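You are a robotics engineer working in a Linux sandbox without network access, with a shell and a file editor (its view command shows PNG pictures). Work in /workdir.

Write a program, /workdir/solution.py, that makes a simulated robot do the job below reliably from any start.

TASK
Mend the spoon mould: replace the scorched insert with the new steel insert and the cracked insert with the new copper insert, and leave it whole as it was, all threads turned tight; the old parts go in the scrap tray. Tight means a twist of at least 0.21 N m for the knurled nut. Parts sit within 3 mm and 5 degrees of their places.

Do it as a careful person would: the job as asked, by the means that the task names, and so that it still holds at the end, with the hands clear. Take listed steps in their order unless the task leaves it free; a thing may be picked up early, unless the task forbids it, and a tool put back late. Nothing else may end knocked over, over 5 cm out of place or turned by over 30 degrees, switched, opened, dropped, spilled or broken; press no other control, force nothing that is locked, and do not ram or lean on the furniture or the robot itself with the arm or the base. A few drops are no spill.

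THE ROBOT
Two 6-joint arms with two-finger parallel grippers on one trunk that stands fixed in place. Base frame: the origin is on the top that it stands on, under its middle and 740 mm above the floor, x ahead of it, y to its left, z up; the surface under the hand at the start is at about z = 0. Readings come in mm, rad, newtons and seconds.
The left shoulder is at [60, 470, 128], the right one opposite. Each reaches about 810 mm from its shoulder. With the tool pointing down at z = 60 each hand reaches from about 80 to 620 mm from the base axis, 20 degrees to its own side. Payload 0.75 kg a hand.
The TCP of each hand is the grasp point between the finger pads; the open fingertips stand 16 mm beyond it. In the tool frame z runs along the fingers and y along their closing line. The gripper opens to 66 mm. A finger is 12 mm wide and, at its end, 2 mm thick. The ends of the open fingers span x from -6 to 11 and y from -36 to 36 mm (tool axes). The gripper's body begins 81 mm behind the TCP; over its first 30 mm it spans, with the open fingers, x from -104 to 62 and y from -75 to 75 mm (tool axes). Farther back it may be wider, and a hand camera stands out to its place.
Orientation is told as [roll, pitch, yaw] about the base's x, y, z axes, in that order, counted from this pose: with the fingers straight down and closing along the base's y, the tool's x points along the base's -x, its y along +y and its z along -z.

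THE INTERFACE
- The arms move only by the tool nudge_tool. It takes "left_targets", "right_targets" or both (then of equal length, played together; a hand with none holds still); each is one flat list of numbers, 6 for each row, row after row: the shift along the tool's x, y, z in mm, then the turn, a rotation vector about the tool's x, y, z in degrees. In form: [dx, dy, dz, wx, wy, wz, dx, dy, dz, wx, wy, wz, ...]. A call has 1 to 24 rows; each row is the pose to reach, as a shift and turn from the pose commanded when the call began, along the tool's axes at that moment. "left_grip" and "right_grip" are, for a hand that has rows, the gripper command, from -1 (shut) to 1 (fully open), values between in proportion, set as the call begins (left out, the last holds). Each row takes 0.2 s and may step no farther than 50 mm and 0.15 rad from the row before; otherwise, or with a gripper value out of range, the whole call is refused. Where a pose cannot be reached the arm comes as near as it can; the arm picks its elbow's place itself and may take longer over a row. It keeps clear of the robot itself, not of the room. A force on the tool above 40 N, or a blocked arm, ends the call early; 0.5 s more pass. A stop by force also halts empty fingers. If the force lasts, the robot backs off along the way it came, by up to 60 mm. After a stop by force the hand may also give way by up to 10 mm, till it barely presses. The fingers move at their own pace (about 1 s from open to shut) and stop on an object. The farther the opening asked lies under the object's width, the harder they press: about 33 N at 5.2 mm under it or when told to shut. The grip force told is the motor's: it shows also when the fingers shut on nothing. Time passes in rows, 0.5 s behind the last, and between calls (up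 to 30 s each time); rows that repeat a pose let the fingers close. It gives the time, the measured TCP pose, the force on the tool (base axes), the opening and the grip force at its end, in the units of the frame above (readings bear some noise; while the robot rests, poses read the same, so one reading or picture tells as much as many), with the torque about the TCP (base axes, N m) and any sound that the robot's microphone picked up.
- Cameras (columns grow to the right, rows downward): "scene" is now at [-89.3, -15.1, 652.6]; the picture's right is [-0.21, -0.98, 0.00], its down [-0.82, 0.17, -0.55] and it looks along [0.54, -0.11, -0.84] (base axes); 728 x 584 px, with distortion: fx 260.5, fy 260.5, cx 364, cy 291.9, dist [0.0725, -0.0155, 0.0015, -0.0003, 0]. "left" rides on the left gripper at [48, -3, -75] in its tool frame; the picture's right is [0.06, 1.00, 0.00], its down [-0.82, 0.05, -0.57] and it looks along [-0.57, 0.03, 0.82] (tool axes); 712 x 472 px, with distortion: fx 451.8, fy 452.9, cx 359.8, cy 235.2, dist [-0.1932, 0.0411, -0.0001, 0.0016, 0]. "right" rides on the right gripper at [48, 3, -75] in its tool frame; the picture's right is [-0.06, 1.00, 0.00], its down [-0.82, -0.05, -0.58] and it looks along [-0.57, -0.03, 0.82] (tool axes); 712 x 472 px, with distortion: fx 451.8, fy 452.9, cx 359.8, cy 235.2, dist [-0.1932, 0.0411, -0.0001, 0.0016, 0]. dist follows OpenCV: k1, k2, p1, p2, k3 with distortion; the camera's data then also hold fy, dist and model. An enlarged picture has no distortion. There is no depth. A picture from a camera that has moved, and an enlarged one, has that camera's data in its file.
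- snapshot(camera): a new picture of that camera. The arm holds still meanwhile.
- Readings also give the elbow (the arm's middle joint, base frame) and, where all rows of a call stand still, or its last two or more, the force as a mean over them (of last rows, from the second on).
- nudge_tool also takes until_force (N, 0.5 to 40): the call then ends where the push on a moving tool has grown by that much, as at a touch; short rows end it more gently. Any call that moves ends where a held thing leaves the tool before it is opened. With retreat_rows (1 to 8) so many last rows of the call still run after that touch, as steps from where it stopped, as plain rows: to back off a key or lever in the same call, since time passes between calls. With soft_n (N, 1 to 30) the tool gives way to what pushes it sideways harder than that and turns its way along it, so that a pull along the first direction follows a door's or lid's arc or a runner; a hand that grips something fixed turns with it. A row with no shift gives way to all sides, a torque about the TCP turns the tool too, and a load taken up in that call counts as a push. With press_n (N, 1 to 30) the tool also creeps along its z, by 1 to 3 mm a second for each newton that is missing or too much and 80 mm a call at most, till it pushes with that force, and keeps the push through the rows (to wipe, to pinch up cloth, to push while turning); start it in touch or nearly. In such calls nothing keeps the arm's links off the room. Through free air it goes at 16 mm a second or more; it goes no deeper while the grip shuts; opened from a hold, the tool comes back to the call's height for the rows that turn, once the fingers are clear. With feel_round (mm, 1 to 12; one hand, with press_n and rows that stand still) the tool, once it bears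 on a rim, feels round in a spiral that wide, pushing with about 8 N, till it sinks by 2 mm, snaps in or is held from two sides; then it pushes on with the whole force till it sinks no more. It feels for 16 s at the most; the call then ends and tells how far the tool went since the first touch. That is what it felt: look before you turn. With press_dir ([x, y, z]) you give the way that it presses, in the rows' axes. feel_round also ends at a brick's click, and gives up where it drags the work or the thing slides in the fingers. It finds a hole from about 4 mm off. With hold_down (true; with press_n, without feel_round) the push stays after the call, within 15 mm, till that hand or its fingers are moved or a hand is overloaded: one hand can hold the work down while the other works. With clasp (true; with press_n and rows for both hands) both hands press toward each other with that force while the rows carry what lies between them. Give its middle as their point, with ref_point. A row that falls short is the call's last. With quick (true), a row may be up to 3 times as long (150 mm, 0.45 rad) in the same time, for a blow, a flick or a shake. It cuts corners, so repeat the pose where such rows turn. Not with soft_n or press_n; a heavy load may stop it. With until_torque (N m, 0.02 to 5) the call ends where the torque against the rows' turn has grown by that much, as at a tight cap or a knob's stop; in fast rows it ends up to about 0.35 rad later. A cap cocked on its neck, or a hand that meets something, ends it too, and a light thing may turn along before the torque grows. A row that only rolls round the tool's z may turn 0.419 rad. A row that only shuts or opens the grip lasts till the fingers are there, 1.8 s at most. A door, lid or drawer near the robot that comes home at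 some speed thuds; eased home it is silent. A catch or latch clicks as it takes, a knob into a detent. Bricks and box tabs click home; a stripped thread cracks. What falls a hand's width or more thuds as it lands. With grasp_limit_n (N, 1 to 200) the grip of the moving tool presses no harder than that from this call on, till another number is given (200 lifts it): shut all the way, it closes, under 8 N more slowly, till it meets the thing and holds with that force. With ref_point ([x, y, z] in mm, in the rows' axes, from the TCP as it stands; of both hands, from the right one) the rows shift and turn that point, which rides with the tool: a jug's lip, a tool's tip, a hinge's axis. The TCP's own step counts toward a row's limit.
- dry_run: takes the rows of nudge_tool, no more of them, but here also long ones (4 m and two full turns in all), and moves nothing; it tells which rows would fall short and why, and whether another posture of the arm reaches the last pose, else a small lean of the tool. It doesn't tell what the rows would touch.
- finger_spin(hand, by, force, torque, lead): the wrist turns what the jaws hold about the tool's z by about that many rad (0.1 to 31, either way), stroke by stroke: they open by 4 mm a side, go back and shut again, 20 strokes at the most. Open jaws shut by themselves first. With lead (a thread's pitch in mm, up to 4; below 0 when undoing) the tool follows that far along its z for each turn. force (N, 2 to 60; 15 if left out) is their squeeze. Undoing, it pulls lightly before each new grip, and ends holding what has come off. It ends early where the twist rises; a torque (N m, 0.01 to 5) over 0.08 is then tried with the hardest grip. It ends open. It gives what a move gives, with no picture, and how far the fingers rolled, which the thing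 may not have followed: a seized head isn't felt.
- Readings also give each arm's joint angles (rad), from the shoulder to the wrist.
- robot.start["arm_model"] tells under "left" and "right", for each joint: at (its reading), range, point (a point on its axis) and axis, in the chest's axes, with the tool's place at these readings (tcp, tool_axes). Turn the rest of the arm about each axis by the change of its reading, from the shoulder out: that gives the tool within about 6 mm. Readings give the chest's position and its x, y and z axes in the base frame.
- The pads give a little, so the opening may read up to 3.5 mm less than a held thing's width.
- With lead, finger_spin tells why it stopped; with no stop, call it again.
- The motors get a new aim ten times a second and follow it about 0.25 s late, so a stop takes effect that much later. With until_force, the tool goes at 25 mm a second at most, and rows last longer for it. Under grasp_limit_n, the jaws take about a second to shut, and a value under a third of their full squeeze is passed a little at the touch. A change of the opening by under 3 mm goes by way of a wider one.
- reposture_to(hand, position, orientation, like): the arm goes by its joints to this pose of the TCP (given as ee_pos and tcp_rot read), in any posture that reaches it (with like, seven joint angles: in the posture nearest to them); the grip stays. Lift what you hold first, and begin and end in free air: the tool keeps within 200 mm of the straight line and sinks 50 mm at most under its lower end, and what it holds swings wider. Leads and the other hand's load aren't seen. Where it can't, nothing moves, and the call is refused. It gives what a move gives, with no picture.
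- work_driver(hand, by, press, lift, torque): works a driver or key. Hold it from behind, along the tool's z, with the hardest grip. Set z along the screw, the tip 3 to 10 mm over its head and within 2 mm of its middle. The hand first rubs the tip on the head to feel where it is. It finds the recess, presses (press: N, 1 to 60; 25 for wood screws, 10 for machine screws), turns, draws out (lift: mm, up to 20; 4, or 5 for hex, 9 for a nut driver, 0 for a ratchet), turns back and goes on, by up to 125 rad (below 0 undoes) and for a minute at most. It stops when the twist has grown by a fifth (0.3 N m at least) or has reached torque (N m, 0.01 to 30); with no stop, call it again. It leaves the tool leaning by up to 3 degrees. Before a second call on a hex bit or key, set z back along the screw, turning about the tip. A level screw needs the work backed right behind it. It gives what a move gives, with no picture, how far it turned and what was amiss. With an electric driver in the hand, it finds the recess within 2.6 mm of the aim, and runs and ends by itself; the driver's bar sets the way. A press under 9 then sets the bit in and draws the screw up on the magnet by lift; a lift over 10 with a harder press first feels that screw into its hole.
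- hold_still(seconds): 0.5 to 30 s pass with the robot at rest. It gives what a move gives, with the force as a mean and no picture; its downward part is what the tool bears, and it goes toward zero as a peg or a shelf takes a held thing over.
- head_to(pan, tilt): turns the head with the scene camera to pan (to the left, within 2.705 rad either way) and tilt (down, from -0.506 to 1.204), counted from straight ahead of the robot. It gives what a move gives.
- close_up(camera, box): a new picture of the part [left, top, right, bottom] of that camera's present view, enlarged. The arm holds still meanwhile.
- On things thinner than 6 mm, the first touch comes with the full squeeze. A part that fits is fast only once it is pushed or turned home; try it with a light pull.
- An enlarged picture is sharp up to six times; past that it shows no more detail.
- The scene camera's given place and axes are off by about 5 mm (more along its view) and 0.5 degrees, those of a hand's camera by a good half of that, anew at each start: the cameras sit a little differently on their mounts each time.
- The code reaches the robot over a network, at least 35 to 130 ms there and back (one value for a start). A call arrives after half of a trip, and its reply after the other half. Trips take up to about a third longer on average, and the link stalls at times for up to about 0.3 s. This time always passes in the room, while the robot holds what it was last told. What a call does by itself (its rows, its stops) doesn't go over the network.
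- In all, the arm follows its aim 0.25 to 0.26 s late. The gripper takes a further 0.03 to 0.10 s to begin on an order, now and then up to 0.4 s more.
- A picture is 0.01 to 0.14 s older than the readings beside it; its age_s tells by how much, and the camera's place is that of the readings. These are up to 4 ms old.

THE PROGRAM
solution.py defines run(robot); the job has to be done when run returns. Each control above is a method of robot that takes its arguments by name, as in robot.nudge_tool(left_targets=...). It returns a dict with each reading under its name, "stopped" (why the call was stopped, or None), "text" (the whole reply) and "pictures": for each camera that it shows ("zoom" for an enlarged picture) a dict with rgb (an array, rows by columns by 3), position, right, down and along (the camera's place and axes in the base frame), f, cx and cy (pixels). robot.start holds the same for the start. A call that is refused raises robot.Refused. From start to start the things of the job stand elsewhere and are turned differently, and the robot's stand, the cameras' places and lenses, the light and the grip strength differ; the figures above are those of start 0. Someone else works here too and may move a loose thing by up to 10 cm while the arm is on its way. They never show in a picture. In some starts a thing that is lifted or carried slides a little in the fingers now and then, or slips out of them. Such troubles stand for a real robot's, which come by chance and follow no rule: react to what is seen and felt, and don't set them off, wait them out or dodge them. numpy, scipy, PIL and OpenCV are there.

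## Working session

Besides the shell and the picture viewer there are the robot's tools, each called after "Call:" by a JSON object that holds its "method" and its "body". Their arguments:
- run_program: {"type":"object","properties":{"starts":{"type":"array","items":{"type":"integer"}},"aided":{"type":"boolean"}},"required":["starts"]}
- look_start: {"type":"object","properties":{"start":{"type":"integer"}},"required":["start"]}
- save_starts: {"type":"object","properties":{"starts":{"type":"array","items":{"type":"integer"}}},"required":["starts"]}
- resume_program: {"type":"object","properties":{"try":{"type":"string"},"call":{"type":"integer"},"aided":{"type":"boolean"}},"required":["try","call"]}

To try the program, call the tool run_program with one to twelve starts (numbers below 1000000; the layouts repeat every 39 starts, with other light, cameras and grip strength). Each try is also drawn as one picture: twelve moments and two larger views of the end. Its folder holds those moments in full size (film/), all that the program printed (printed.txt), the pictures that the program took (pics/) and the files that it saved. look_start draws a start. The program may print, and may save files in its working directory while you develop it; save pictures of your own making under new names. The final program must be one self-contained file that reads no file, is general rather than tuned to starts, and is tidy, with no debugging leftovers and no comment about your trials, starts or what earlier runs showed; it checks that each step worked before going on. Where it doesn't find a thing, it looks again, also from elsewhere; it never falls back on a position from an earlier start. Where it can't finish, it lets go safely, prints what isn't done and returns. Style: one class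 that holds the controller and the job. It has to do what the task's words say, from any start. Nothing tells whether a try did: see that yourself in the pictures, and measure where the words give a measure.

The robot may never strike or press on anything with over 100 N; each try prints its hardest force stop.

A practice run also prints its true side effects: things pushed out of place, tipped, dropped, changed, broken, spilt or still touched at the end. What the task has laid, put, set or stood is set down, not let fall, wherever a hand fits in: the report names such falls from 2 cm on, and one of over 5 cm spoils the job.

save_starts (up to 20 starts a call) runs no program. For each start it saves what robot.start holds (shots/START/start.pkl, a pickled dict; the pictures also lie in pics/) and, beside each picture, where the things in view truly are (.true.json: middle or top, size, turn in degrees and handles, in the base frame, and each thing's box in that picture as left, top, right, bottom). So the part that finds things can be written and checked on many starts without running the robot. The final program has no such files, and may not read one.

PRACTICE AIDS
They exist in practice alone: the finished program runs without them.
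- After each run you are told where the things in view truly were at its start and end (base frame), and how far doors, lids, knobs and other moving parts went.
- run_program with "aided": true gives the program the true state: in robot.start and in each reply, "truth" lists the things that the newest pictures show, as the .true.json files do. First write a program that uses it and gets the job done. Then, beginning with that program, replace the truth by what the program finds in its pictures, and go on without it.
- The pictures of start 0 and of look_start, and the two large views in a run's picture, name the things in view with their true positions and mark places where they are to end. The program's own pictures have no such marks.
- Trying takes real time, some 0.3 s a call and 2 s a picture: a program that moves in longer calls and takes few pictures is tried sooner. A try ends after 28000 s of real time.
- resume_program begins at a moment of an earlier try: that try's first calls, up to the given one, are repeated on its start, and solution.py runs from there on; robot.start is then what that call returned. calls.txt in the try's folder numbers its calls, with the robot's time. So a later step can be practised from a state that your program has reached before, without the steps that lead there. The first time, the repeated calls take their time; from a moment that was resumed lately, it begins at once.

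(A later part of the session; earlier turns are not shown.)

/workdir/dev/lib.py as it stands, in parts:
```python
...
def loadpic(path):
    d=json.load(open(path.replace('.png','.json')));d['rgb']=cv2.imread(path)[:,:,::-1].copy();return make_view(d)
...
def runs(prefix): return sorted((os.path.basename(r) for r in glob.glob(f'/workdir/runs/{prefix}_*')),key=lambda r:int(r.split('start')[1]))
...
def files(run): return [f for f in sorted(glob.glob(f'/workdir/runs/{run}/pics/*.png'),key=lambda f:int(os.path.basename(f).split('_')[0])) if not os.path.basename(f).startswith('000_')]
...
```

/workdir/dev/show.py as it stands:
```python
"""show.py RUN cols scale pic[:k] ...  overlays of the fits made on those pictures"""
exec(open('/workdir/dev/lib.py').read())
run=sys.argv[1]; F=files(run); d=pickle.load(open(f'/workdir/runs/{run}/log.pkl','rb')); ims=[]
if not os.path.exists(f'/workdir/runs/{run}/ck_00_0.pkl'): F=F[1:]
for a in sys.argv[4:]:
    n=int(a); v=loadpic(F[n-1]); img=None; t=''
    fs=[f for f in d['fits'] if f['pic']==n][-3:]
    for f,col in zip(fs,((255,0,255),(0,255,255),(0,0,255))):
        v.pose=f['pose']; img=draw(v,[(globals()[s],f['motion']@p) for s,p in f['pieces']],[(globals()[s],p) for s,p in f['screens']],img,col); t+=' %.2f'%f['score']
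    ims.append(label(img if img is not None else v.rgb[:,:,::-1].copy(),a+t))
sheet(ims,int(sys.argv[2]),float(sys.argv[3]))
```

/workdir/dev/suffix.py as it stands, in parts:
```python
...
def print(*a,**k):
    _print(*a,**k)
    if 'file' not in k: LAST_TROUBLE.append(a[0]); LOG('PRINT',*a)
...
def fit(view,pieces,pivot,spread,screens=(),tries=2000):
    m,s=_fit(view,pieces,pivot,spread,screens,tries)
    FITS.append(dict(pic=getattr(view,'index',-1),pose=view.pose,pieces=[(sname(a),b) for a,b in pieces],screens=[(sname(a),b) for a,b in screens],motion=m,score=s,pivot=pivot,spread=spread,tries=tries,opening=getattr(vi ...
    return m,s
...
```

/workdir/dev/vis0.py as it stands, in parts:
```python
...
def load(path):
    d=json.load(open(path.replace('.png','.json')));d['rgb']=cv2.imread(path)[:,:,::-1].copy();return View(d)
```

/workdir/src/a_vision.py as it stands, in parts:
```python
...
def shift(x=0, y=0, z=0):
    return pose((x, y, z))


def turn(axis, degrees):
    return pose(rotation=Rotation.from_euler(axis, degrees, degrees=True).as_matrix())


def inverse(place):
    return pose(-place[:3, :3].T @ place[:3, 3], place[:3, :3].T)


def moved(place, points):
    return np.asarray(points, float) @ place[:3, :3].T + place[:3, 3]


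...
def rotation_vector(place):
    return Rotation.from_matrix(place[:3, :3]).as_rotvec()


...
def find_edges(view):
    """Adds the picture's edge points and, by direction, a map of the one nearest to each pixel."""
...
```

```bash
cd /workdir; sed -n '/===== 11/,$p' runs/023_start4/log.txt | cut -c1-200 | sed 's/  */ /g' | grep -v -E 'settle' | head -48
```

```text
 451 614 p87 ===== 11 fitting the retainer frame real 1151
 452 618 p87 travel right [ 22.8 -224.1 77.9] miss [ 2. 0.9 0.8]
 453 618 p88 observe retainer frame 0.67 [ 189.9 -257.6 -6.5] [-0.3 1. 6.5] TRUE [ 190.1 -259.8 -6. ] yaw 6 tilt 0
 455 620 p89 observe retainer frame 0.65 [ 190.2 -257.9 -6.9] [-0.4 0.9 6.5] TRUE [ 190.1 -259.8 -6. ] yaw 6 tilt 0
 468 634 p89 feel True plan [ 5. 10.1 15.1] got [ 5.1 10.2 15.4] F [-12 -13 -13]
 468 634 p89 lift True 5 18 [-1.3 0.3 18.2] sag [ 1.3 -26. -3.3 19.5 -3.8 -15.1]
 469 634 p90 grip ['0.75'] [ 0.1 -0.2 0.2] [ 0.5 0.8 -0. ] w 55.7 at [ 190. -259. 12.4] [-0.2 1. 6.7] TRUE [ 189.2 -260.9 12. ] yaw 7 tilt 0
 470 639 p90 travel right [301.3 -48.4 127.4] miss [ 3.6 -0.7 -0.8]
 471 639 p91 grip ['0.78'] [ 0.1 0. 0.1] [ 1. 1. -0.] w 55.7 at [ -0.2 -3.7 102.6] [ 0.3 -0.2 0.9] TRUE [ 0.5 -4. 101. ] yaw 1 tilt 0
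 472 639 p92 sight right ['0.78', '0.81', '0.91'] fix [-1.3 0. -0.3] [-0.1 -0.8 0.2] held [ -0. -4.7 102.3] [ 1.1 -0.1 1.1] TRUE [ 0.5 -4. 101. ] yaw 1 tilt 0
 475 642 p93 grip ['0.76'] [ 0.1 0. 0.1] [ 1.1 1. -0.1] w 55.7 at [-0.5 -0.3 87.3] [ 0.6 0.7 0.3] TRUE [-0. 0. 86.] yaw 0 tilt 1
 476 642 p94 sight right ['0.76', '0.83', '0.90'] fix [ 0. -0.1 0.8] [ 0. -0.6 0. ] held [-0.5 -0.1 88.1] [ 1.2 0.8 0.3] TRUE [-0. 0. 86.] yaw 0 tilt 1
 483 649 p94 feel False plan [ -6. -9. -12.] got [-5.2 -5.8 -5.9] F [-2 6 3]
 484 649 p95 grip ['0.77'] [ 0.2 0. 0.1] [ 1. 0.9 -0. ] w 55.7 at [-1.1 0.1 79.4] [ 0.2 0.5 -0.1] TRUE [-1.1 0.9 78. ] yaw 0 tilt 2
 487 651 p96 grip ['0.76'] [ 0.1 0.1 0.1] [ 1. 1. -0.1] w 55.7 at [-0.7 -0.1 86.7] [-0.2 0. -0.2] TRUE [-1.1 0.9 85. ] yaw 0 tilt 2
 492 655 p97 grip ['0.75'] [ 0.1 0. 0.1] [ 1.1 1. -0.1] w 55.7 at [-1. 0.1 87.5] [ 0.4 1. 0. ] TRUE [-1.1 0.9 85. ] yaw 0 tilt 2
 493 655 p98 sight right ['0.75', '0.83', '0.91'] fix [ 0.2 0. 0.5] [ 0.1 -0.3 0.1] held [-1.1 0.4 88. ] [ 0.7 1.1 0.1] TRUE [-1.1 0.9 85. ] yaw 0 tilt 2
 499 661 p98 feel True plan [ -6. -9. -12. -15.] got [ -6.8 -6.9 -11.9 -13. ] F [-7 0 -6 -1]
 500 661 p99 grip ['0.81'] [ 0.2 0. -0. ] [ 0.9 0.9 0. ] w 55.7 at [ 0.7 -1. 72.7] [-0.4 -0.6 0. ] TRUE [ 1. 0.1 68. ] yaw 0 tilt 3
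 512 671 p99 feel False plan [ -5.9 -9.8 -13.7 -17.6 -21.5 -25.4 -29.3 -33.2 -37.1 -41. -44.9 -48.8] got [ -3.5 -7.4 -11.2 -14.8 -19.4 -23.4 -27.8 -31.7 -35.9 -39.3 -41.7 -41.7] F [ 2 2 1 
 513 671 p100 grip ['0.56'] [ 0.2 -0.1 0.5] [ 1. 0.4 -0.1] w 55.7 at [-1.1 -1. 30.5] [-0.1 0.8 0.4] TRUE [-0. 0. 29.] yaw 0 tilt 2
 516 675 p101 grip ['0.79'] [ 0.2 0.1 0.1] [ 1.1 0.8 -0.1] w 55.7 at [-0.6 -0.9 88.1] [-0.3 0.1 0.4] TRUE [-0. 0. 85.] yaw 0 tilt 2
 521 679 p102 grip ['0.76'] [ 0.2 0.1 0. ] [ 1. 0.8 -0.1] w 55.7 at [ 0.2 0.4 86.8] [ 0.2 0.7 0.1] TRUE [-0.1 1. 84. ] yaw 0 tilt 2
 522 679 p103 sight right ['0.76', '0.82', '0.91'] fix [-0.4 0.2 0.2] [ 0.1 -0.2 -0. ] held [-0. 0. 87.] [ 0.4 0.8 0.1] TRUE [-0.1 1. 84. ] yaw 0 tilt 2
 528 685 p103 feel True plan [ -6. -9. -12. -15.] got [ -6.8 -8.3 -9.9 -15.7] F [-6 -2 1 -4]
 529 685 p104 grip ['0.82'] [ 0.2 0. -0. ] [ 0.9 0.6 0. ] w 55.7 at [-0.5 -0.7 70.3] [-0.5 -0.5 0.3] TRUE [-0. 0. 65.] yaw 0 tilt 3
 540 694 p104 feel False plan [ -3.2 -7.1 -11. -15. -18.9 -22.8 -26.7 -30.7 -34.6 -38.5 -42.5] got [ -4. -7.1 -10.4 -14.6 -18.8 -21.9 -26.3 -29.5 -33.3 -37.5 -38.7] F [ 2 2 1 3 0 2 
 541 694 p105 grip ['0.55', '0.54'] [ 0.3 -0. 0.6] [ 1.3 -0.2 -0.1] w 55.7 at [-1.2 -0.9 31.1] [ 0.1 1. 0.5] TRUE [-0. 0. 29.] yaw 0 tilt 3
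 544 698 p106 grip ['0.79'] [ 0.3 0.1 0.1] [ 1.2 0.1 -0.1] w 55.7 at [-0. -0.7 89.1] [ 0. 0.6 0.5] TRUE [-0. 0. 86.] yaw 0 tilt 2
 548 701 p107 grip ['0.76'] [ 0.3 0.1 0. ] [ 1. 0.1 -0.1] w 55.7 at [-0.1 1. 87. ] [ 0.3 0.7 0. ] TRUE [ 0.9 1.1 84. ] yaw 0 tilt 2
 549 701 p108 sight right ['0.76', '0.82', '0.91'] fix [-0.3 -0.2 0.1] [ 0. -0.1 0.1] held [ 0.1 0.8 87.1] [ 0.4 0.8 0.1] TRUE [ 0.7 2.1 84. ] yaw 0 tilt 2
 554 706 p108 feel True plan [ -6. -9. -12. -15.] got [ -5.4 -5.6 -8.1 -11.5] F [-4 2 -1 -1]
 555 706 p109 grip ['0.80'] [ 1.3 -0. -0.2] [ 0.6 -4.5 0.1] w 55.7 at [-1.1 -0. 74.3] [-0.8 4.2 -0.1] TRUE [-0.1 1. 63. ] yaw -1 tilt 5
 558 708 p110 grip ['0.76'] [ 1.2 -0.1 -0.1] [ 0.6 -4.6 0.1] w 55.5 at [-0.7 -0.1 82.9] [-1. 4. 0.] TRUE [-0.1 1. 73. ] yaw -1 tilt 5
 564 713 p111 grip ['0.78'] [ 1.4 -0.1 0. ] [ 0.5 -4.7 0.1] w 55.5 at [-1.4 0.3 87.8] [ 0.2 0.9 0.1] TRUE [-1.1 0.9 85. ] yaw 0 tilt 2
 565 713 p112 sight right ['0.78', '0.82', '0.88'] fix [-0.2 -0.4 -0.2] [-0. 0. 0.2] held [-0.9 0.2 87.6] [ 0.1 0.9 0.3] TRUE [-1.1 0.9 85. ] yaw 0 tilt 2
 571 720 p112 feel False plan [ -6. -9. -12.] got [-4.2 -5. -5.1] F [ 0 -2 6]
 572 720 p113 grip ['0.83'] [ 1.5 -0.1 -0.1] [ 0.4 -5.1 0.1] w 55.5 at [-1.5 0.5 80.4] [-0.2 0.8 -0.1] TRUE [-1.2 1.9 78. ] yaw -1 tilt 3
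 575 722 p114 grip ['0.78'] [ 1.5 -0.1 -0. ] [ 0.4 -5.1 0.1] w 55.5 at [-0.8 0.1 89. ] [-0.2 0.6 -0.1] TRUE [-1.1 0.9 86. ] yaw -1 tilt 3
 577 723 p115 grip ['0.78'] [ 1.4 -0.1 -0. ] [ 0.4 -5.1 0.1] w 55.5 at [ 0.2 -0.4 88.8] [ 0.2 1.1 -0.1] TRUE [-0. 0. 86.] yaw -1 tilt 2
 578 723 p116 sight right ['0.78', '0.82', '0.87'] fix [-0.6 0.1 -0.3] [-0. -0. 0.1] held [ 0.2 -1. 88.5] [ 0.3 1.1 -0. ] TRUE [-0. 0. 86.] yaw -1 tilt 2
 588 733 p116 feel True plan [ -6. -9. -12. -15.] got [ -5.1 -5.6 -7.5 -11.2] F [-3 3 1 0]
 589 733 p117 grip ['0.80'] [ 2.3 -0.1 -0.2] [ 0.2 -9. 0.1] w 55.7 at [-0.5 -0.3 75.1] [ 0. 3.7 -0.1] TRUE [-0.1 1. 66. ] yaw -1 tilt 4
 592 735 p118 grip ['0.78'] [ 2.3 -0.2 0.1] [ 0. -9.3 0.1] w 55.5 at [-0.2 -0.4 83.9] [-0.3 3.8 -0.1] TRUE [-0.1 1. 77. ] yaw -1 tilt 4
 595 737 p119 grip ['0.78'] [ 2.3 -0.2 -0.1] [-0. -9.2 0.1] w 55.5 at [-0.2 1.3 85. ] [ 0.3 0.4 -0. ] TRUE [-0.4 3. 81. ] yaw -1 tilt 2
 596 737 p120 sight right ['0.78', '0.83', '0.86'] fix [ 0.4 0. 0.3] [-0.2 0. -0.1] held [-0.2 1.7 85.2] [ 0.3 0.2 -0.1] TRUE [-0.4 3. 81. ] yaw -1 tilt 2
 599 741 p120 feel False plan [-6. -9.] got [-3.4 -3.6] F [-2 1]
 600 741 p121 grip ['0.84'] [ 2.4 -0.2 -0.2] [ 0. -9.3 0.2] w 55.5 at [-1.4 0.6 81.3] [ 0.1 0.3 0.1] TRUE [-1.2 1.9 78. ] yaw 0 tilt 2
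```

```bash
cd /workdir; cat > dev/pecks.py <<'E'
import sys,re,glob
for f in sorted(glob.glob(f'runs/{sys.argv[1]}_start*/log.txt'),key=lambda f:int(f.split('start')[1].split('/')[0])):
    out=[]
    for sec in open(f).read().split('===== ')[1:]:
        if not sec.split(' ',1)[1].startswith('fitting'): continue
        L=sec.split('\n'); r=''
        for i,l in enumerate(L):
            if 'feel' in l and re.search(r'plan \[ *-6\. +-9\.',l):
                m=re.search(r'TRUE \[(.*?)\] yaw (\S+) tilt (\d+)',L[i+1]); ok=i+2<len(L) and 'feel' in L[i+2]
                r+=('+' if ok else '-')+(m.group(3) if m else '?')
        out.append(sec.split()[3][:3]+':'+r[:40])
    print(f.split('/')[1][4:],' '.join(out))
E
python dev/pecks.py 023; grep -B7 -A3 'did not close' runs/023_start9/log.txt | cut -c1-200 | sed 's/  */ /g' | head -12; grep -B3 -A1 'does not sit' runs/023_start8/log.txt | cut -c1-200 | sed 's/  */ /g' | head -6;  grep -B5 -A9 'STOPPED.*left the tool' runs/023_start1/log.txt | cut -c1-200 | sed 's/  */ /g'
```

```text
start0 ste:+0 cop:+0 ret:+1 spr:+2 lef:+0 rig:+2
start1 ste:+1 cop:+1 ret:+2 spr:+1 lef:-1-1-1-1-1-1+1 rig:+2
start2 ste:+0 cop:+0 ret:+2+2 spr:+2+2 lef:+1 rig:+2
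start3 ste:+1 cop:+0 ret:+2 spr:+2 lef:+1 rig:+3
start4 ste:+1 cop:+1 ret:-2+3+3-5-3-4-2-4-5-3+3-2+3+3-2-2-2+3+3-2
start5 ste:-1+1 cop:+0 ret:+2 spr:+1 lef:+1 rig:+2
start7 ste:-1-1+1 cop:+1 ret:-0-0-1-0-0-0-0-1-0-1-1-0+1 spr:+1 lef:+1 rig:+3
start8 ste:+1 cop:+1 ret:+1 spr:+1 lef:+1-0 rig:+1
start9 ste:+1 cop:+1 ret:+2 spr:+0-1 lef:+1 rig:+1
start10 ste:+1 cop:+1 ret:-1+2 spr:+2 lef:-1+4 rig:+2
start17 ste:+0 cop:
start19 ste:-0+1 cop:+1 ret:+2 spr:-1-4-5-2-4+1-2-1-2-2-2-2-2-2-1-3-2+2-5+1 lef:+1 rig:+2
 424 598 p79 observe copper insert 0.84 [-135.1 -174.9 -6.3] [ -0.2 -0.6 -110.6] TRUE [-136.6 -175.4 -6. ] yaw -111 tilt 0
 426 609 p79 travel left [ 300. 440. 220.] miss [ 0.6 3.8 -0.4]
 428 616 p79 travel right [ 139.4 86.9 85.8] miss [-1.9 -1.4 3.9]
 429 616 p80 observe copper insert 0.77 [-136.5 -172.4 -4.2] [ 0.7 1.1 -110.4] TRUE [-136.6 -175.4 -6. ] yaw -111 tilt 0
 431 618 p81 observe copper insert 0.57 [-136.6 -172.3 -4.8] [ 1. 2. -110.3] TRUE [-136.6 -175.4 -6. ] yaw -111 tilt 0
 434 621 p81 settle 3 [-2.8 1.9 -3.8] -> [-0.5 0.2 1.6] [ 0.1 0. -0.1] sag [ -1.6 -22.4 16.1 14.4 -12.6 -2.7]
 437 625 p81 settle 2 [-1.1 0.6 -1.6] -> [ 0.2 0.4 1.5] [ 0.3 -0.4 0.1] sag [ -1. -23. 16.6 14.2 -13.6 -2.4]
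 438 626 p81 PRINT While fitting the copper insert: the fingers did not close on the copper insert.
 438 626 p81 RECOVER ['While fitting the copper insert: the fingers did not close on the copper insert.']
 441 636 p81 travel right [ 300. -440. 220.] miss [ 4. -3.1 -0.3]
 453 646 p91 travel right [ 139.7 91.4 86.7] miss [-1.3 -3. 2.9]
 454 646 p92 observe copper insert 0.71 [-135.3 -174.1 -3.5] [ 1.1 0.3 -110.7] TRUE [-134.7 -175. -6. ] yaw -111 tilt 0
 714 942 p141 travel left [ 286.1 44.9 147.3] miss [ 0.3 -2.2 -0.2]
 716 942 p142 sight left ['0.73'] fix [ 0.5 -0.3 0.7] [ 0.1 0. 0. ]
 716 942 p142 observe left nut 0.72 [-101.6 0.4 64.3] [ 0.1 -0. 180. ] TRUE [-101.6 -0.1 62. ] yaw -79 tilt 0
 716 942 p142 PRINT While running the left nut down: the left nut does not sit right.
 716 942 p142 RECOVER ['While running the left nut down: the left nut does not sit right.']
 718 948 p142 travel left [ 300. 440. 220.] miss [ 0.2 -0.8 -2.3]
 370 494 p79 settle 1 [-2.2 1.1 -3.3] -> [-0.9 0.7 0.5] [-0.8 0.3 0.1] sag [ -1.3 -10.3 1.7 9.3 -3.3 -0.7]
 373 498 p79 settle 2 [-0.1 1.7 4.4] -> [-0.5 0.1 0. ] [ 0.2 -0.2 -0.1] sag [ -0.7 -14.7 10.7 9.7 -9.7 0.5]
 385 507 p79 feel True plan [ 5.4 10.9 16.3] got [ 5.5 9.7 17.2] F [ -8 -11 -10]
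 385 507 p79 lift True 11 18 [ 1. -0.9 18.9] sag [ -0.2 -50.7 3.5 9.3 -11.1 3.1]
 386 507 p80 grip ['0.81'] [-0.1 -0.2 0.6] [ 0.2 -0.8 0.2] w 33.7 at [-179.6 -67.7 21. ] [ 1.6 -0.3 -30.9] TRUE [-180.7 -67.1 19. ] yaw -31 tilt 0
 387 507 p80 STOPPED stopped in row 8 (right hand): the held thing left the tool; the commanded pose is now the measured one
 387 509 p80 PRINT While fitting the copper insert: the right arm was stopped in row 8 (right hand): the held thing left the tool; the commanded pose is now the measured one.
 387 509 p80 RECOVER ['While fitting the copper insert: the right arm was stopped in row 8 (right hand): the held thing left the tool; the commanded pose is now the measured one.']
 389 515 p80 travel right [ 300. -440. 220.] miss [ 4.2 -2.1 5. ]
 403 515 p94 locate copper insert ['0.80', '0.93', '0.61', '0.66'] [-182.2 -72.1 1.2] [ 1. 0.6 -30.4] TRUE [-182.2 -70.4 0. ] yaw -31 tilt 0
 404 526 p94 travel right [ 243.3 41.6 93.1] miss [ 0.6 -2.8 -4.5]
 405 526 p95 observe copper insert 0.69 [-181. -72.5 1.8] [ 0.7 0. -30.6] TRUE [-182.2 -70.4 0. ] yaw -31 tilt 0
 407 528 p96 observe copper insert 0.75 [-181.9 -72.3 1.3] [ -0.4 0.7 -30.3] TRUE [-182.2 -70.4 0. ] yaw -31 tilt 0
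 410 531 p96 settle 3 [ 1.3 -2.6 -7. ] -> [-0. 0.3 0.4] [ 0.1 0.1 0.2] sag [ -1.6 -24.6 11.5 0.1 -2.5 -2.4]
 413 534 p96 settle 2 [-0.4 1.1 -0.8] -> [-0. -0.1 -0.1] [-0.2 -0.3 -0. ] sag [ -0.8 -20.2 7.6 -0.7 -2.1 -1.2]
```

```bash
cd /workdir; f(){ cut -c1-200 | sed 's/  */ /g; s/\[ /[/g'; }; sed -n '/===== 11/,/===== 12/p' runs/023_start7/log.txt | grep -E 'sight|feel' | f | sed 's/sight right .* fix//' | head -14; echo; sed -n '/===== 12/,/===== 13/p' runs/023_start19/log.txt | grep -E 'observe|locate|sight|feel|lift' | f | sed 's/sight right .* fix//' | head -26; python - <<'E'
import pickle,numpy as np
d=pickle.load(open(f'runs/023_start9/log.pkl','rb'))['log']
for i in (436,437,438): print(d[i][2]['clock'],d[i][2].get('right_width'),d[i][2].get('right_grasp_force'),d[i][1].get('right_grip'))
d=pickle.load(open(f'runs/023_start1/log.pkl','rb'))['log']
for i in (384,386,387): print(d[i][2]['right_ee_pos'],d[i][2].get('right_width'),d[i][2].get('right_grasp_force'))
E
```

```text
 472 620 p91 feel True plan [5.4 10.8 16.1] got [5.4 11. 15.5] F [-14 -13 -13]
 476 625 p94  [5.3 2.6 1.2] [-0.3 -0. 0.2] held [-4.6 2.7 104.5] [-0.2 0.2 1.1] TRUE [-1.6 -3.2 102. ] yaw 1 tilt 1
 481 629 p96  [0.7 -0.7 0.3] [0.1 0. -0.3] held [0.1 1.1 86.8] [0.2 0.8 -0.4] TRUE [3.8 -5.5 83. ] yaw 0 tilt 1
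 485 633 p96 feel False plan [-6. -9. -12.] got [-4. -6.7 -7. ] F [-1 1 5]
 493 637 p100  [0.1 0.1 0. ] [-0. -0. 0.] held [-0.9 -0.2 85.8] [0.2 0.9 -0. ] TRUE [2. -6.8 82. ] yaw 0 tilt 1
 496 640 p100 feel False plan [-6. -9. -12.] got [-3.4 -5.7 -5.9] F [0 2 7]
 504 644 p104  [-0.3 1.2 -0.3] [0. -0. -0.] held [-1.6 -0.9 86.2] [0.1 1.1 -0. ] TRUE [2.1 -7.8 82. ] yaw 0 tilt 1
 511 651 p104 feel False plan [-6. -9. -12.] got [-3.7 -6. -6. ] F [1 -1 9]
 519 655 p108  [0.2 -1.1 0.3] [-0.1 -0. -0. ] held [0.7 1.8 86.6] [0.1 0.9 -0.2] TRUE [4.8 -5.4 83. ] yaw 0 tilt 1
 524 660 p108 feel False plan [-6. -9. -12.] got [-5.7 -5.8 -5.8] F [-4 6 7]
 532 664 p112  [-0.1 0.2 -0.1] [0. -0. -0.] held [-1.3 -0.7 86.2] [0.2 1. 0.1] TRUE [2.1 -7.8 83. ] yaw 0 tilt 1
 542 674 p112 feel False plan [-6. -9. -12.] got [-4.7 -6. -6.1] F [1 2 6]
 550 678 p116  [-0. 0.1 -0.1] [0. -0. -0.] held [-0.3 -0.1 86. ] [0.1 0.9 0. ] TRUE [4.1 -7.5 82. ] yaw 0 tilt 1
 553 681 p116 feel False plan [-6. -9. -12.] got [-5.5 -6.3 -6.5] F [-2 4 4]

 539 670 p106 observe sprue plate 0.92 [58.1 -133.6 -4.8] [-0.2 -0.5 6.8] TRUE [55. -136.3 -6. ] yaw 6 tilt 0
 541 672 p107 observe sprue plate 0.13 [58.1 -133.6 -4.8] [-0.2 -0.5 6.8] TRUE [47.1 -202.8 -6. ] yaw 6 tilt 0
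 554 680 p117 locate sprue plate ['0.35', '0.94', '0.52', '0.54'] [48.7 -202.7 -6.7] [0.5 -0.3 6.1] TRUE [47.1 -202.8 -6. ] yaw 6 tilt 0
 558 690 p120 observe sprue plate 0.89 [50.3 -198.7 -5.1] [-0.1 -0.5 6.2] TRUE [47.1 -202.8 -6. ] yaw 6 tilt 0
 560 692 p121 observe sprue plate 0.89 [49.9 -199. -5.1] [-0. -0.5 6.2] TRUE [47.1 -202.8 -6. ] yaw 6 tilt 0
 569 701 p121 feel True plan [4. 7.9 11.9] got [2.6 6.1 10.3] F [-15 -14 -14]
 569 701 p121 lift True 6 18 [-0.3 -1.4 16.3] sag [-2.9 -20.5 3.4 10.3 -9.1 -9.5]
 573 705 p124  [-2.6 1.1 -0.8] [0.1 0.6 -0.3] held [-0.8 -4.5 97.9] [-1. 0.2 0.1] TRUE [-0.6 -3.1 96. ] yaw 0 tilt 1
 576 707 p126  [0.1 -0.1 -0.1] [-0.1 0.4 0. ] held [-0.8 -0.4 87.6] [-0.3 0.7 0.1] TRUE [-1.1 0.9 84. ] yaw 0 tilt 1
 584 714 p126 feel False plan [-6. -9. -12.] got [-3.7 -5.4 -6.2] F [-2 -1 0]
 592 718 p130  [0.3 0.2 0.3] [-0. 0.2 -0.1] held [-0.8 -0.3 87.9] [0.2 0.8 -0.2] TRUE [-1.1 0.9 83. ] yaw 0 tilt 2
 610 736 p130 feel True plan [-6. -9. -12. -15.] got [-5.2 -5.8 -8.8 -11.7] F [-2 0 0 1]
 619 741 p134  [0.2 -0. 0.4] [-0.1 0.2 -0.1] held [-0.4 -0.5 87.8] [0.2 0.8 -0. ] TRUE [0. 0. 83.] yaw 0 tilt 2
 625 746 p134 feel True plan [-6. -9. -12. -15.] got [-3.4 -4.6 -10.6 -11.2] F [0 3 -3 0]
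 634 752 p138  [-0.2 -0.1 0.1] [0. 0.2 0.1] held [-0.2 0.8 87.2] [0.1 0.6 0.2] TRUE [-0.2 2. 83. ] yaw 0 tilt 2
 640 758 p138 feel False plan [-6. -9. -12.] got [-4.7 -6.1 -6.2] F [0 2 4]
 648 762 p142  [-0.3 -0. -0.3] [0.1 0.1 0. ] held [-1.1 0.2 85.9] [0.3 0.8 0.2] TRUE [-1.1 0.9 81. ] yaw 0 tilt 3
 652 765 p142 feel True plan [-6. -9. -12. -15.] got [-5.9 -6.3 -11.8 -12.8] F [-4 -2 -4 0]
 660 769 p146  [-0. -0.1 0.5] [0.4 -0. 0.2] held [-0.4 -0.5 88.2] [0.6 0.9 0.1] TRUE [-0.1 1. 84. ] yaw 0 tilt 3
 666 775 p146 feel True plan [-6. -9. -12. -15.] got [-4.8 -8.7 -11.9 -13.9] F [-2 -3 -5 -3]
 673 780 p147 feel False plan [-4.8 -8.5 -12.3 -16.1 -19.9 -23.7] got [-4.8 -7.4 -10.2 -13.6 -16. -16.1] F [0 0 2 2 9 16]
 681 784 p151  [-0.5 -0.2 -0.1] [0.2 -0.1 0.3] held [-1.1 -0. 85.4] [0.6 0.9 0.4] TRUE [-1.1 0.9 82. ] yaw 0 tilt 3
 688 791 p151 feel False plan [-6. -9. -12.] got [-4.5 -5.4 -5.4] F [-4 -1 3]
 696 795 p155  [0.2 -0.6 0.2] [0.3 -0.1 -0.1] held [-0.8 -0.5 87. ] [0.2 1.1 -0. ] TRUE [-1.1 0.9 83. ] yaw -1 tilt 2
 700 799 p155 feel False plan [-6. -9. -12. -15.] got [-4.8 -7. -7. -7.2] F [-2 -1 6 2]
 710 805 p159  [0.1 0. 0.1] [0.1 0. 0.1] held [-0.4 0.2 87.2] [0.3 0.7 0.2] TRUE [-1.2 1.9 85. ] yaw 0 tilt 2
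624.8 47.7 0.0 None
626.3 41.6 32.6 -1.0
627.3 53.8 0.0 0.6242424242424243
[261.5, 46.8, 52.2] 33.7 32.7
[262.9, 44.4, 144.8] 0.0 24.9
[262.5, 44.8, 144.9] 43.1 0.1
```

```bash
cd /workdir; python dev/show.py 023_start7 2 0.85 93 94 && cp dev/m.png dev/m1.png; python dev/show.py 023_start19 2 0.85 123 124; python - <<'E'
import cv2,numpy as np
a=cv2.imread('/workdir/dev/m1.png');b=cv2.imread('/workdir/dev/m.png'); w=max(a.shape[1],b.shape[1])
cv2.imwrite('/workdir/dev/m.png',np.vstack([cv2.copyMakeBorder(i,0,0,0,w-i.shape[1],0) for i in (a,b)]))
E
cat dev/lib.py
```

```text
import sys,pickle,json,glob,time,os
exec(''.join(open(f).read() for f in sorted(glob.glob('/workdir/src/[abc]_*.py'))))
np.set_printoptions(suppress=True,precision=1,linewidth=220)
def loadpic(path):
    d=json.load(open(path.replace('.png','.json')));d['rgb']=cv2.imread(path)[:,:,::-1].copy();return make_view(d)
def pic(run,n): return loadpic(glob.glob(f'/workdir/runs/{run}/pics/{n:03d}_*.png')[0])
def draw(view,pieces,screens=(),img=None,col=(255,0,255),k=1):
    if img is None: img=cv2.resize(np.ascontiguousarray(view.rgb[:,:,::-1]),None,fx=k,fy=k,interpolation=cv2.INTER_CUBIC)
    P,_=visible_edges(pieces,view.pose[:3,3],screens)
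    for u,v in (pixels_of(view,P)+.5)*k-.5:
        if 0<=u<img.shape[1]-1 and 0<=v<img.shape[0]-1: img[int(round(v)),int(round(u))]=col
    return img
def sheet(ims,cols=3,scale=1,out='/workdir/dev/m.png'):
    h=max(i.shape[0] for i in ims);w=max(i.shape[1] for i in ims);S=np.zeros((h*((len(ims)+cols-1)//cols),w*cols,3),np.uint8)
    for n,i in enumerate(ims): S[n//cols*h:n//cols*h+i.shape[0],n%cols*w:n%cols*w+i.shape[1]]=i
    cv2.imwrite(out,cv2.resize(S,None,fx=scale,fy=scale,interpolation=cv2.INTER_AREA) if scale!=1 else S)
def label(img,t): cv2.putText(img,str(t),(5,18),0,.55,(0,0,0),3);cv2.putText(img,str(t),(5,18),0,.55,(0,255,255),1);return img
def truepose(t): return shift(*t['centre'][:2],t['centre'][2]-t['size'][2]/2)@turn('z',t['yaw'])
def err(a,b,sym=360): return np.r_[a[:3,3]-b[:3,3],(yaw_of(a)-yaw_of(b)+sym/2)%sym-sym/2]
def runs(prefix): return sorted((os.path.basename(r) for r in glob.glob(f'/workdir/runs/{prefix}_*')),key=lambda r:int(r.split('start')[1]))
def assembled(M): return [(BOLSTER,M),(FRAME,M@shift(z=29)),(PLATE,M@shift(z=45)),(NUT,M@shift(102,0,61)),(NUT,M@shift(-102,0,61))]
def files(run): return [f for f in sorted(glob.glob(f'/workdir/runs/{run}/pics/*.png'),key=lambda f:int(os.path.basename(f).split('_')[0])) if not os.path.basename(f).startswith('000_')]
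def collected(run):
    d=pickle.load(open(f'/workdir/runs/{run}/log.pkl','rb'));F=files(run)[1:]
    for r,f in zip(d['rec'],F): r['file']=f
    return d['truth'],{r['tag']:r for r in d['rec']}
```

View /workdir/dev/m.png

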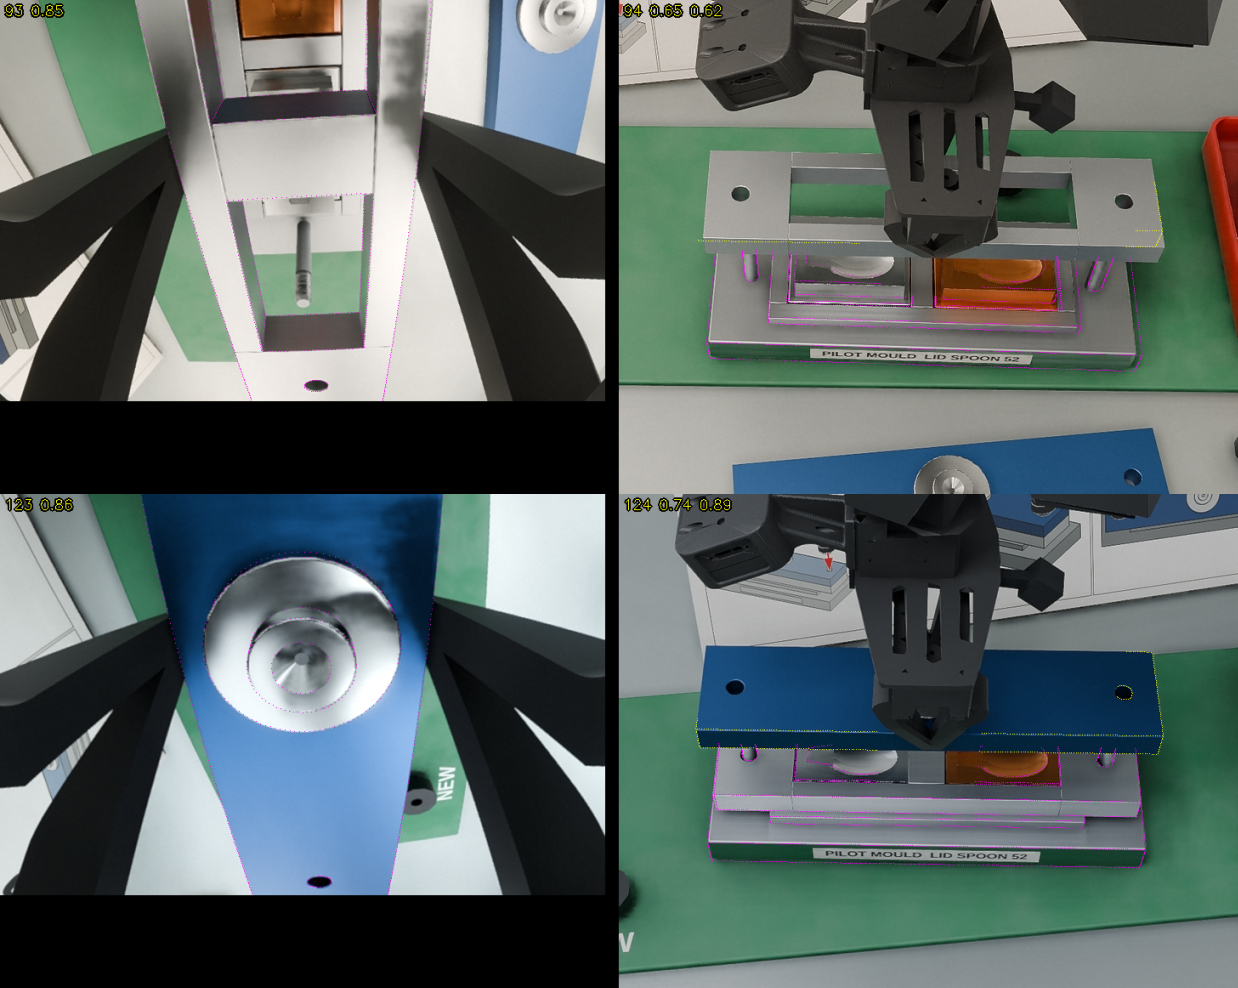

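```bash
cd /workdir; cat > dev/t10.py <<'E'
exec(open('/workdir/dev/lib.py').read())
G2=SimpleNamespace(boxes=[(56,110,-40,16,0,0),(76,120,-250,-40,0,0)],cylinders=[])
rows=[]
for run in runs('023'):
    d=pickle.load(open(f'/workdir/runs/{run}/log.pkl','rb')); F=files(run)
    truths=[c[2].get('truth') for c in d['log'] if c[0] in('snapshot','close_up','head_to')]
    assert len(truths)==len(F),(len(truths),len(F))
    fs=d['fits']; cnt={}
    for i,f in enumerate(fs):
        if [s for s,_ in f['screens']]!=['GRIPPER']: continue
        name=f['pieces'][0][0]; cnt[name]=cnt.get(name,0)+1
        if cnt[name]>2: continue
        m=fs[i-1]; T={t['name']:t for t in truths[f['pic']-1]}
        t=T.get({'FRAME':'retainer frame','PLATE':'sprue plate'}[name]); b=T['mould bolster']
        tm=shift(*b['centre'][:2],6)@turn('z',b['yaw']); M=m['pieces'][0][1]
        hh=t['size'][2]/2; tc=moved(inverse(tm),t['centre'])
        def show(place):
            r=inverse(M)@place; c=moved(r,(0,0,hh)); zs=moved(r,[(x,y,z) for x in(-120,120) for y in(-28,28) for z in(0,2*hh)])[:,2]
            return np.r_[c-tc, np.ptp(zs)-np.ptp(t['foot_top_z']), np.degrees(rotation_vector(r))]
        v=find_edges(loadpic(F[f['pic']-1])); v.pose=m['pose']
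        held=[(globals()[name],f['pieces'][0][1])]; g=[(G2,f['screens'][0][1])]
        mo,s1=fit(v,[(globals()[s],p) for s,p in m['pieces']],M,(2,2,1,.2,.2,.3),held+g); v.pose=inverse(mo)@v.pose
        mo,s2=fit(v,held,held[0][1],(2,2,1.5,.5,.5,.7),g)
        rows.append(np.r_[show(held[0][1]),show(f['motion']@held[0][1]),show(mo@held[0][1])])
        print(run[9:],name[0],'%.2f %.2f > %.2f %.2f'%(m['score'],f['score'],s1,s2),'prior',rows[-1][:4],'old',rows[-1][7:11],'new',rows[-1][14:],t['tilt'],flush=True)
R=np.array(rows); print('mean',R.mean(0)); print('sd',R.std(0))
E
python dev/t10.py | sed 's/  */ /g; s/\[ /[/g'
```

```text
Traceback (most recent call last):
  File "/workdir/dev/t10.py", line 7, in <module>
    assert len(truths)==len(F),(len(truths),len(F))
           ^^^^^^^^^^^^^^^^^^^
AssertionError: (145, 144)
```

```bash
cd /workdir; ls runs/023_start0/pics | grep png | head -8; python - <<'E'
import pickle
d=pickle.load(open('runs/023_start0/log.pkl','rb'))
print([c[0] for c in d['log'][:12]]); print(max(f['pic'] for f in d['fits']))
E
sed -i "s/if c\[0\] in('snapshot','close_up','head_to')/if c[0] in('snapshot','close_up')/" dev/t10.py; python dev/t10.py | sed 's/  */ /g; s/\[ /[/g'
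```

```text
000_left.png
000_right.png
000_scene.png
002_left.png
004_right.png
007_scene.png
008_zoom.png
009_zoom.png
['nudge_tool', 'snapshot', 'nudge_tool', 'snapshot', 'head_to', 'snapshot', 'close_up', 'close_up', 'close_up', 'close_up', 'close_up', 'close_up']
144
0 F 0.69 0.80 > 0.70 0.77 prior [-0.3 0.8 0.8 -0.4] old [-0.4 -0.1 0.3 0.3] new [-0.4 -0.2 0.1 -0.4 -0.1 -0.1 0.3] 0
0 F 0.71 0.74 > 0.71 0.76 prior [-0.3 0. 0. 0.2] old [-0.4 0.7 0.6 -0.4] new [-0.3 0.7 0.2 -0.2 0.6 0.8 -0.2] 1
0 P 0.71 0.94 > 0.71 0.93 prior [-0.3 -0.4 1.6 -2.2] old [-0.2 0.2 0.8 -1.5] new [-0.1 0.3 0.1 -1.3 0.3 1.1 0.2] 1
0 P 0.69 0.92 > 0.69 0.93 prior [0.5 0.1 0.3 -0.7] old [0.2 0.3 -0.2 -1. ] new [0.2 0.2 -0.5 -0.3 0.5 0.5 -0.1] 1
1 F 0.78 0.87 > 0.78 0.82 prior [-1.1 0.8 1.4 -0.3] old [-0.4 -0.8 1.2 0.2] new [-0.5 -0.7 0.9 0. 0.2 -0.2 -0.2] 0
1 F 0.80 0.92 > 0.81 0.85 prior [0.6 -1.2 0.1 0. ] old [0.7 -0.2 0.2 1.4] new [0.3 -0.7 0.3 -0.5 -0. 0.8 -0.1] 1
1 P 0.73 0.91 > 0.73 0.91 prior [1. 0.1 1.7 -0. ] old [0.6 -0.4 0.4 1.9] new [0.6 -0.7 -0. 1.2 0.5 0.4 -0.1] 0
1 P 0.75 0.92 > 0.75 0.90 prior [0.4 -0.1 -0.2 -0.6] old [0.2 -0.1 0.4 -0.4] new [0.2 -0.1 0.4 -0.6 0.2 1. 0.1] 2
2 F 0.73 0.82 > 0.73 0.76 prior [-0.6 0.5 0.3 0.6] old [0.7 -0.8 -0.4 0.7] new [-0. -1.8 0.7 -0.3 0.1 0.1 1.1] 0
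2 F 0.75 0.83 > 0.76 0.78 prior [1.3 -0.8 -0.3 0. ] old [1.1 -0.4 -0.3 0.8] new [0.4 -1.4 0.7 -0.4 -0.1 0.6 -0.1] 1
2 P 0.69 0.94 > 0.70 0.93 prior [0.1 -1. 1.5 0.4] old [-0.5 -1.9 0.9 -0.3] new [-0.5 -2.1 0.8 -0.4 -0.3 -0.6 1. ] 1
2 P 0.70 0.94 > 0.70 0.92 prior [0.1 -0.9 0.1 -1.1] old [0. -1.1 1. -0.6] new [0. -1.1 0.3 -0.9 -0.7 0.6 -0.1] 2
3 F 0.75 0.85 > 0.75 0.83 prior [0.3 0.8 0.7 -0.6] old [0.5 -0.4 0.8 -0.8] new [0.6 -0.3 0.3 -0.4 -0.7 -0.7 0.7] 1
3 F 0.76 0.81 > 0.76 0.84 prior [0.2 -1. -0. -0.1] old [-0.2 -0.7 0.5 0. ] new [-0.1 -0.4 -0.5 -0.4 0.5 0.5 -0. ] 1
3 P 0.77 0.93 > 0.77 0.93 prior [0. 0. 0.8 -1.2] old [0.6 -0.4 -0.1 -0.1] new [0.6 -0.3 -0.5 -0.2 -0.3 0.4 0.3] 1
3 P 0.77 0.90 > 0.77 0.92 prior [0.1 -0.5 -0.5 1.3] old [-0.1 -0.4 0. 2. ] new [-0.1 -0. -0.9 0.6 0.3 0.6 -0.1] 1
4 F 0.81 0.91 > 0.81 0.82 prior [-0.7 0.2 0.6 -1.1] old [-0.5 -0.9 0.3 -0.3] new [-0.6 -1.1 0.4 -0.2 0.5 -0.3 1. ] 0
4 F 0.83 0.90 > 0.84 0.80 prior [-0.4 -0.4 0.3 1.5] old [-0.3 -0.2 1.1 2.4] new [-0.4 -0.2 0.8 1.4 0.4 0.7 0.2] 1
5 F 0.77 0.82 > 0.78 0.78 prior [-0.2 -0.9 1.2 -0.3] old [-0.3 -0.9 1.7 -0.8] new [-0.2 -0.8 1.1 -0.3 -0.6 0. 0.5] 1
5 F 0.78 0.78 > 0.77 0.80 prior [0.1 -0.9 -0. 0.6] old [-0. -0.7 1.4 -0.2] new [0.2 -0.3 0.2 -1.1 -0.1 0.9 0.2] 1
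5 P 0.72 0.95 > 0.72 0.94 prior [0.3 -1.6 0.9 -2.6] old [0.4 -0.6 1. -0.7] new [0.5 -0.4 0. -1.3 -0.5 0.8 0.4] 1
5 P 0.70 0.92 > 0.69 0.94 prior [0.1 -0.2 1.3 0.8] old [-0. -0.2 1.4 0.6] new [0. 0.1 0.5 -0.3 0.3 0.8 -0.2] 1
7 F 0.65 0.62 > 0.63 0.65 prior [0.2 1. -0.7 -0.6] old [-3. 6. 0.5 -2. ] new [-1.4 -0.9 -3. -0. -0.4 0.6 0.9] 1
7 F 0.63 0.84 > 0.59 0.71 prior [-4.2 5.8 0.5 -1.9] old [-3.6 6.6 0.8 -1.5] new [-2.2 -0.3 -3.3 -0.7 0.1 1. -0.3] 1
7 P 0.72 0.95 > 0.71 0.95 prior [-1.1 0.3 0.9 -0.7] old [-0.7 -0.5 -0.1 0.1] new [-0.7 -0.6 -0.5 0.1 0.6 1.1 0.3] 1
7 P 0.72 0.96 > 0.72 0.96 prior [-0.3 -1.1 -0.8 -1.2] old [-0.5 -0.7 -0.6 -0.7] new [-0.5 -0.7 -1. -0.9 0.7 0.8 -0.2] 1
8 F 0.70 0.75 > 0.71 0.77 prior [-0.4 -0.3 0.5 0.1] old [0.3 -0.3 1.4 0.6] new [0.3 -0.1 0.7 0.3 -1. -0.1 0.3] 1
8 F 0.71 0.80 > 0.72 0.83 prior [-0.4 -0.4 1.2 -0.8] old [-0.1 -0.4 1.6 -0.4] new [-0. -0.2 0.8 -0.3 0.6 1. 0. ] 1
8 P 0.69 0.89 > 0.69 0.91 prior [1.1 0.6 1.5 1.4] old [0.5 0.1 0.9 0.3] new [0.5 0.1 0.5 0.4 -0.7 -0.4 0.1] 1
8 P 0.70 0.87 > 0.70 0.91 prior [-0.2 -0. -0.1 -0.1] old [-0. 0.4 0.2 -0.6] new [0. 0.5 -0.4 -0.4 0.4 0.3 0.1] 1
9 F 0.76 0.83 > 0.76 0.78 prior [0.2 0.6 1.3 0.6] old [0.5 -0.9 0.9 1. ] new [0.5 -0.8 0.6 1. 0.2 -0.4 0.5] 0
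9 F 0.77 0.88 > 0.78 0.82 prior [0.1 -1.4 0.8 -1.2] old [0.2 -0.6 0.5 -0. ] new [0.1 -0.8 0.4 -1.1 -0.1 0.9 0.1] 1
9 P 0.71 0.88 > 0.72 0.90 prior [-0.6 0.4 2.2 -0.9] old [-0.4 -0.8 0.5 0.6] new [-0.2 -0.2 -0.4 0.6 -1.1 0.4 0.1] 0
9 P 0.73 0.90 > 0.74 0.87 prior [0.4 -1.5 -0.3 -1.2] old [-0.1 -0.5 -0.6 -1.2] new [-0.1 -0.5 -0.4 -1.1 -0. 1.2 0.2] 2
10 F 0.80 0.88 > 0.80 0.83 prior [-0.6 -0.1 -0.6 0.8] old [0.3 -0.4 0.4 1.2] new [0.3 -0.3 0.2 0.7 -0.6 0. 0.7] 0
10 F 0.80 0.91 > 0.80 0.81 prior [0.7 -0.8 0.2 -0.1] old [0.8 -0.5 0.3 0.6] new [0.5 -0.6 0.1 -0. 0.2 1.1 -0.2] 1
10 P 0.76 0.96 > 0.76 0.93 prior [0.4 0.4 1.2 -1.1] old [0.7 -0.1 -0.1 0.6] new [0.6 -0.5 -0. 0.9 0. 1.2 0.6] 1
10 P 0.79 0.98 > 0.79 0.95 prior [1.1 -0.4 -0.2 -0.5] old [0.8 -0.4 0.2 -0.2] new [0.8 -0.5 -0.2 -0.6 -0.1 0.8 0.2] 1
19 F 0.76 0.87 > 0.76 0.81 prior [0.3 1.2 0.9 -0. ] old [0.7 -0.2 0.5 1.1] new [0. -1.3 1.9 0.4 -0.1 -0.8 0. ] 1
19 F 0.78 0.88 > 0.78 0.86 prior [0.7 -0.8 0.2 0.1] old [0.7 0.2 0.6 0.5] new [-0.1 -1.2 2.2 -0.8 0.4 0.2 0. ] 0
19 P 0.74 0.89 > 0.75 0.91 prior [0.7 1.6 2.3 -0.9] old [-0.1 -1.2 1.4 -0.1] new [-0.1 -1.3 1.6 0.2 -0.8 0.3 0.2] 1
19 P 0.77 0.88 > 0.77 0.90 prior [0.4 -1.3 1.2 -1.6] old [0.5 -1.2 1.1 -1.8] new [0.5 -1.3 1.3 -1.4 0. 0.9 0.2] 1
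mean [-0. -0.1 0.6 -0.4 0. 0.4 0.2 -0. -0.1 0.6 0. 0.3 0.5 0.2 -0. -0.5 0.2 -0.2 -0. 0.4 0.2]
sd [0.9 1.2 0.8 0.9 0.5 0.5 0.3 0.9 1.5 0.6 1. 0.6 0.5 0.4 0.6 0.6 1. 0.7 0.5 0.5 0.4]
```

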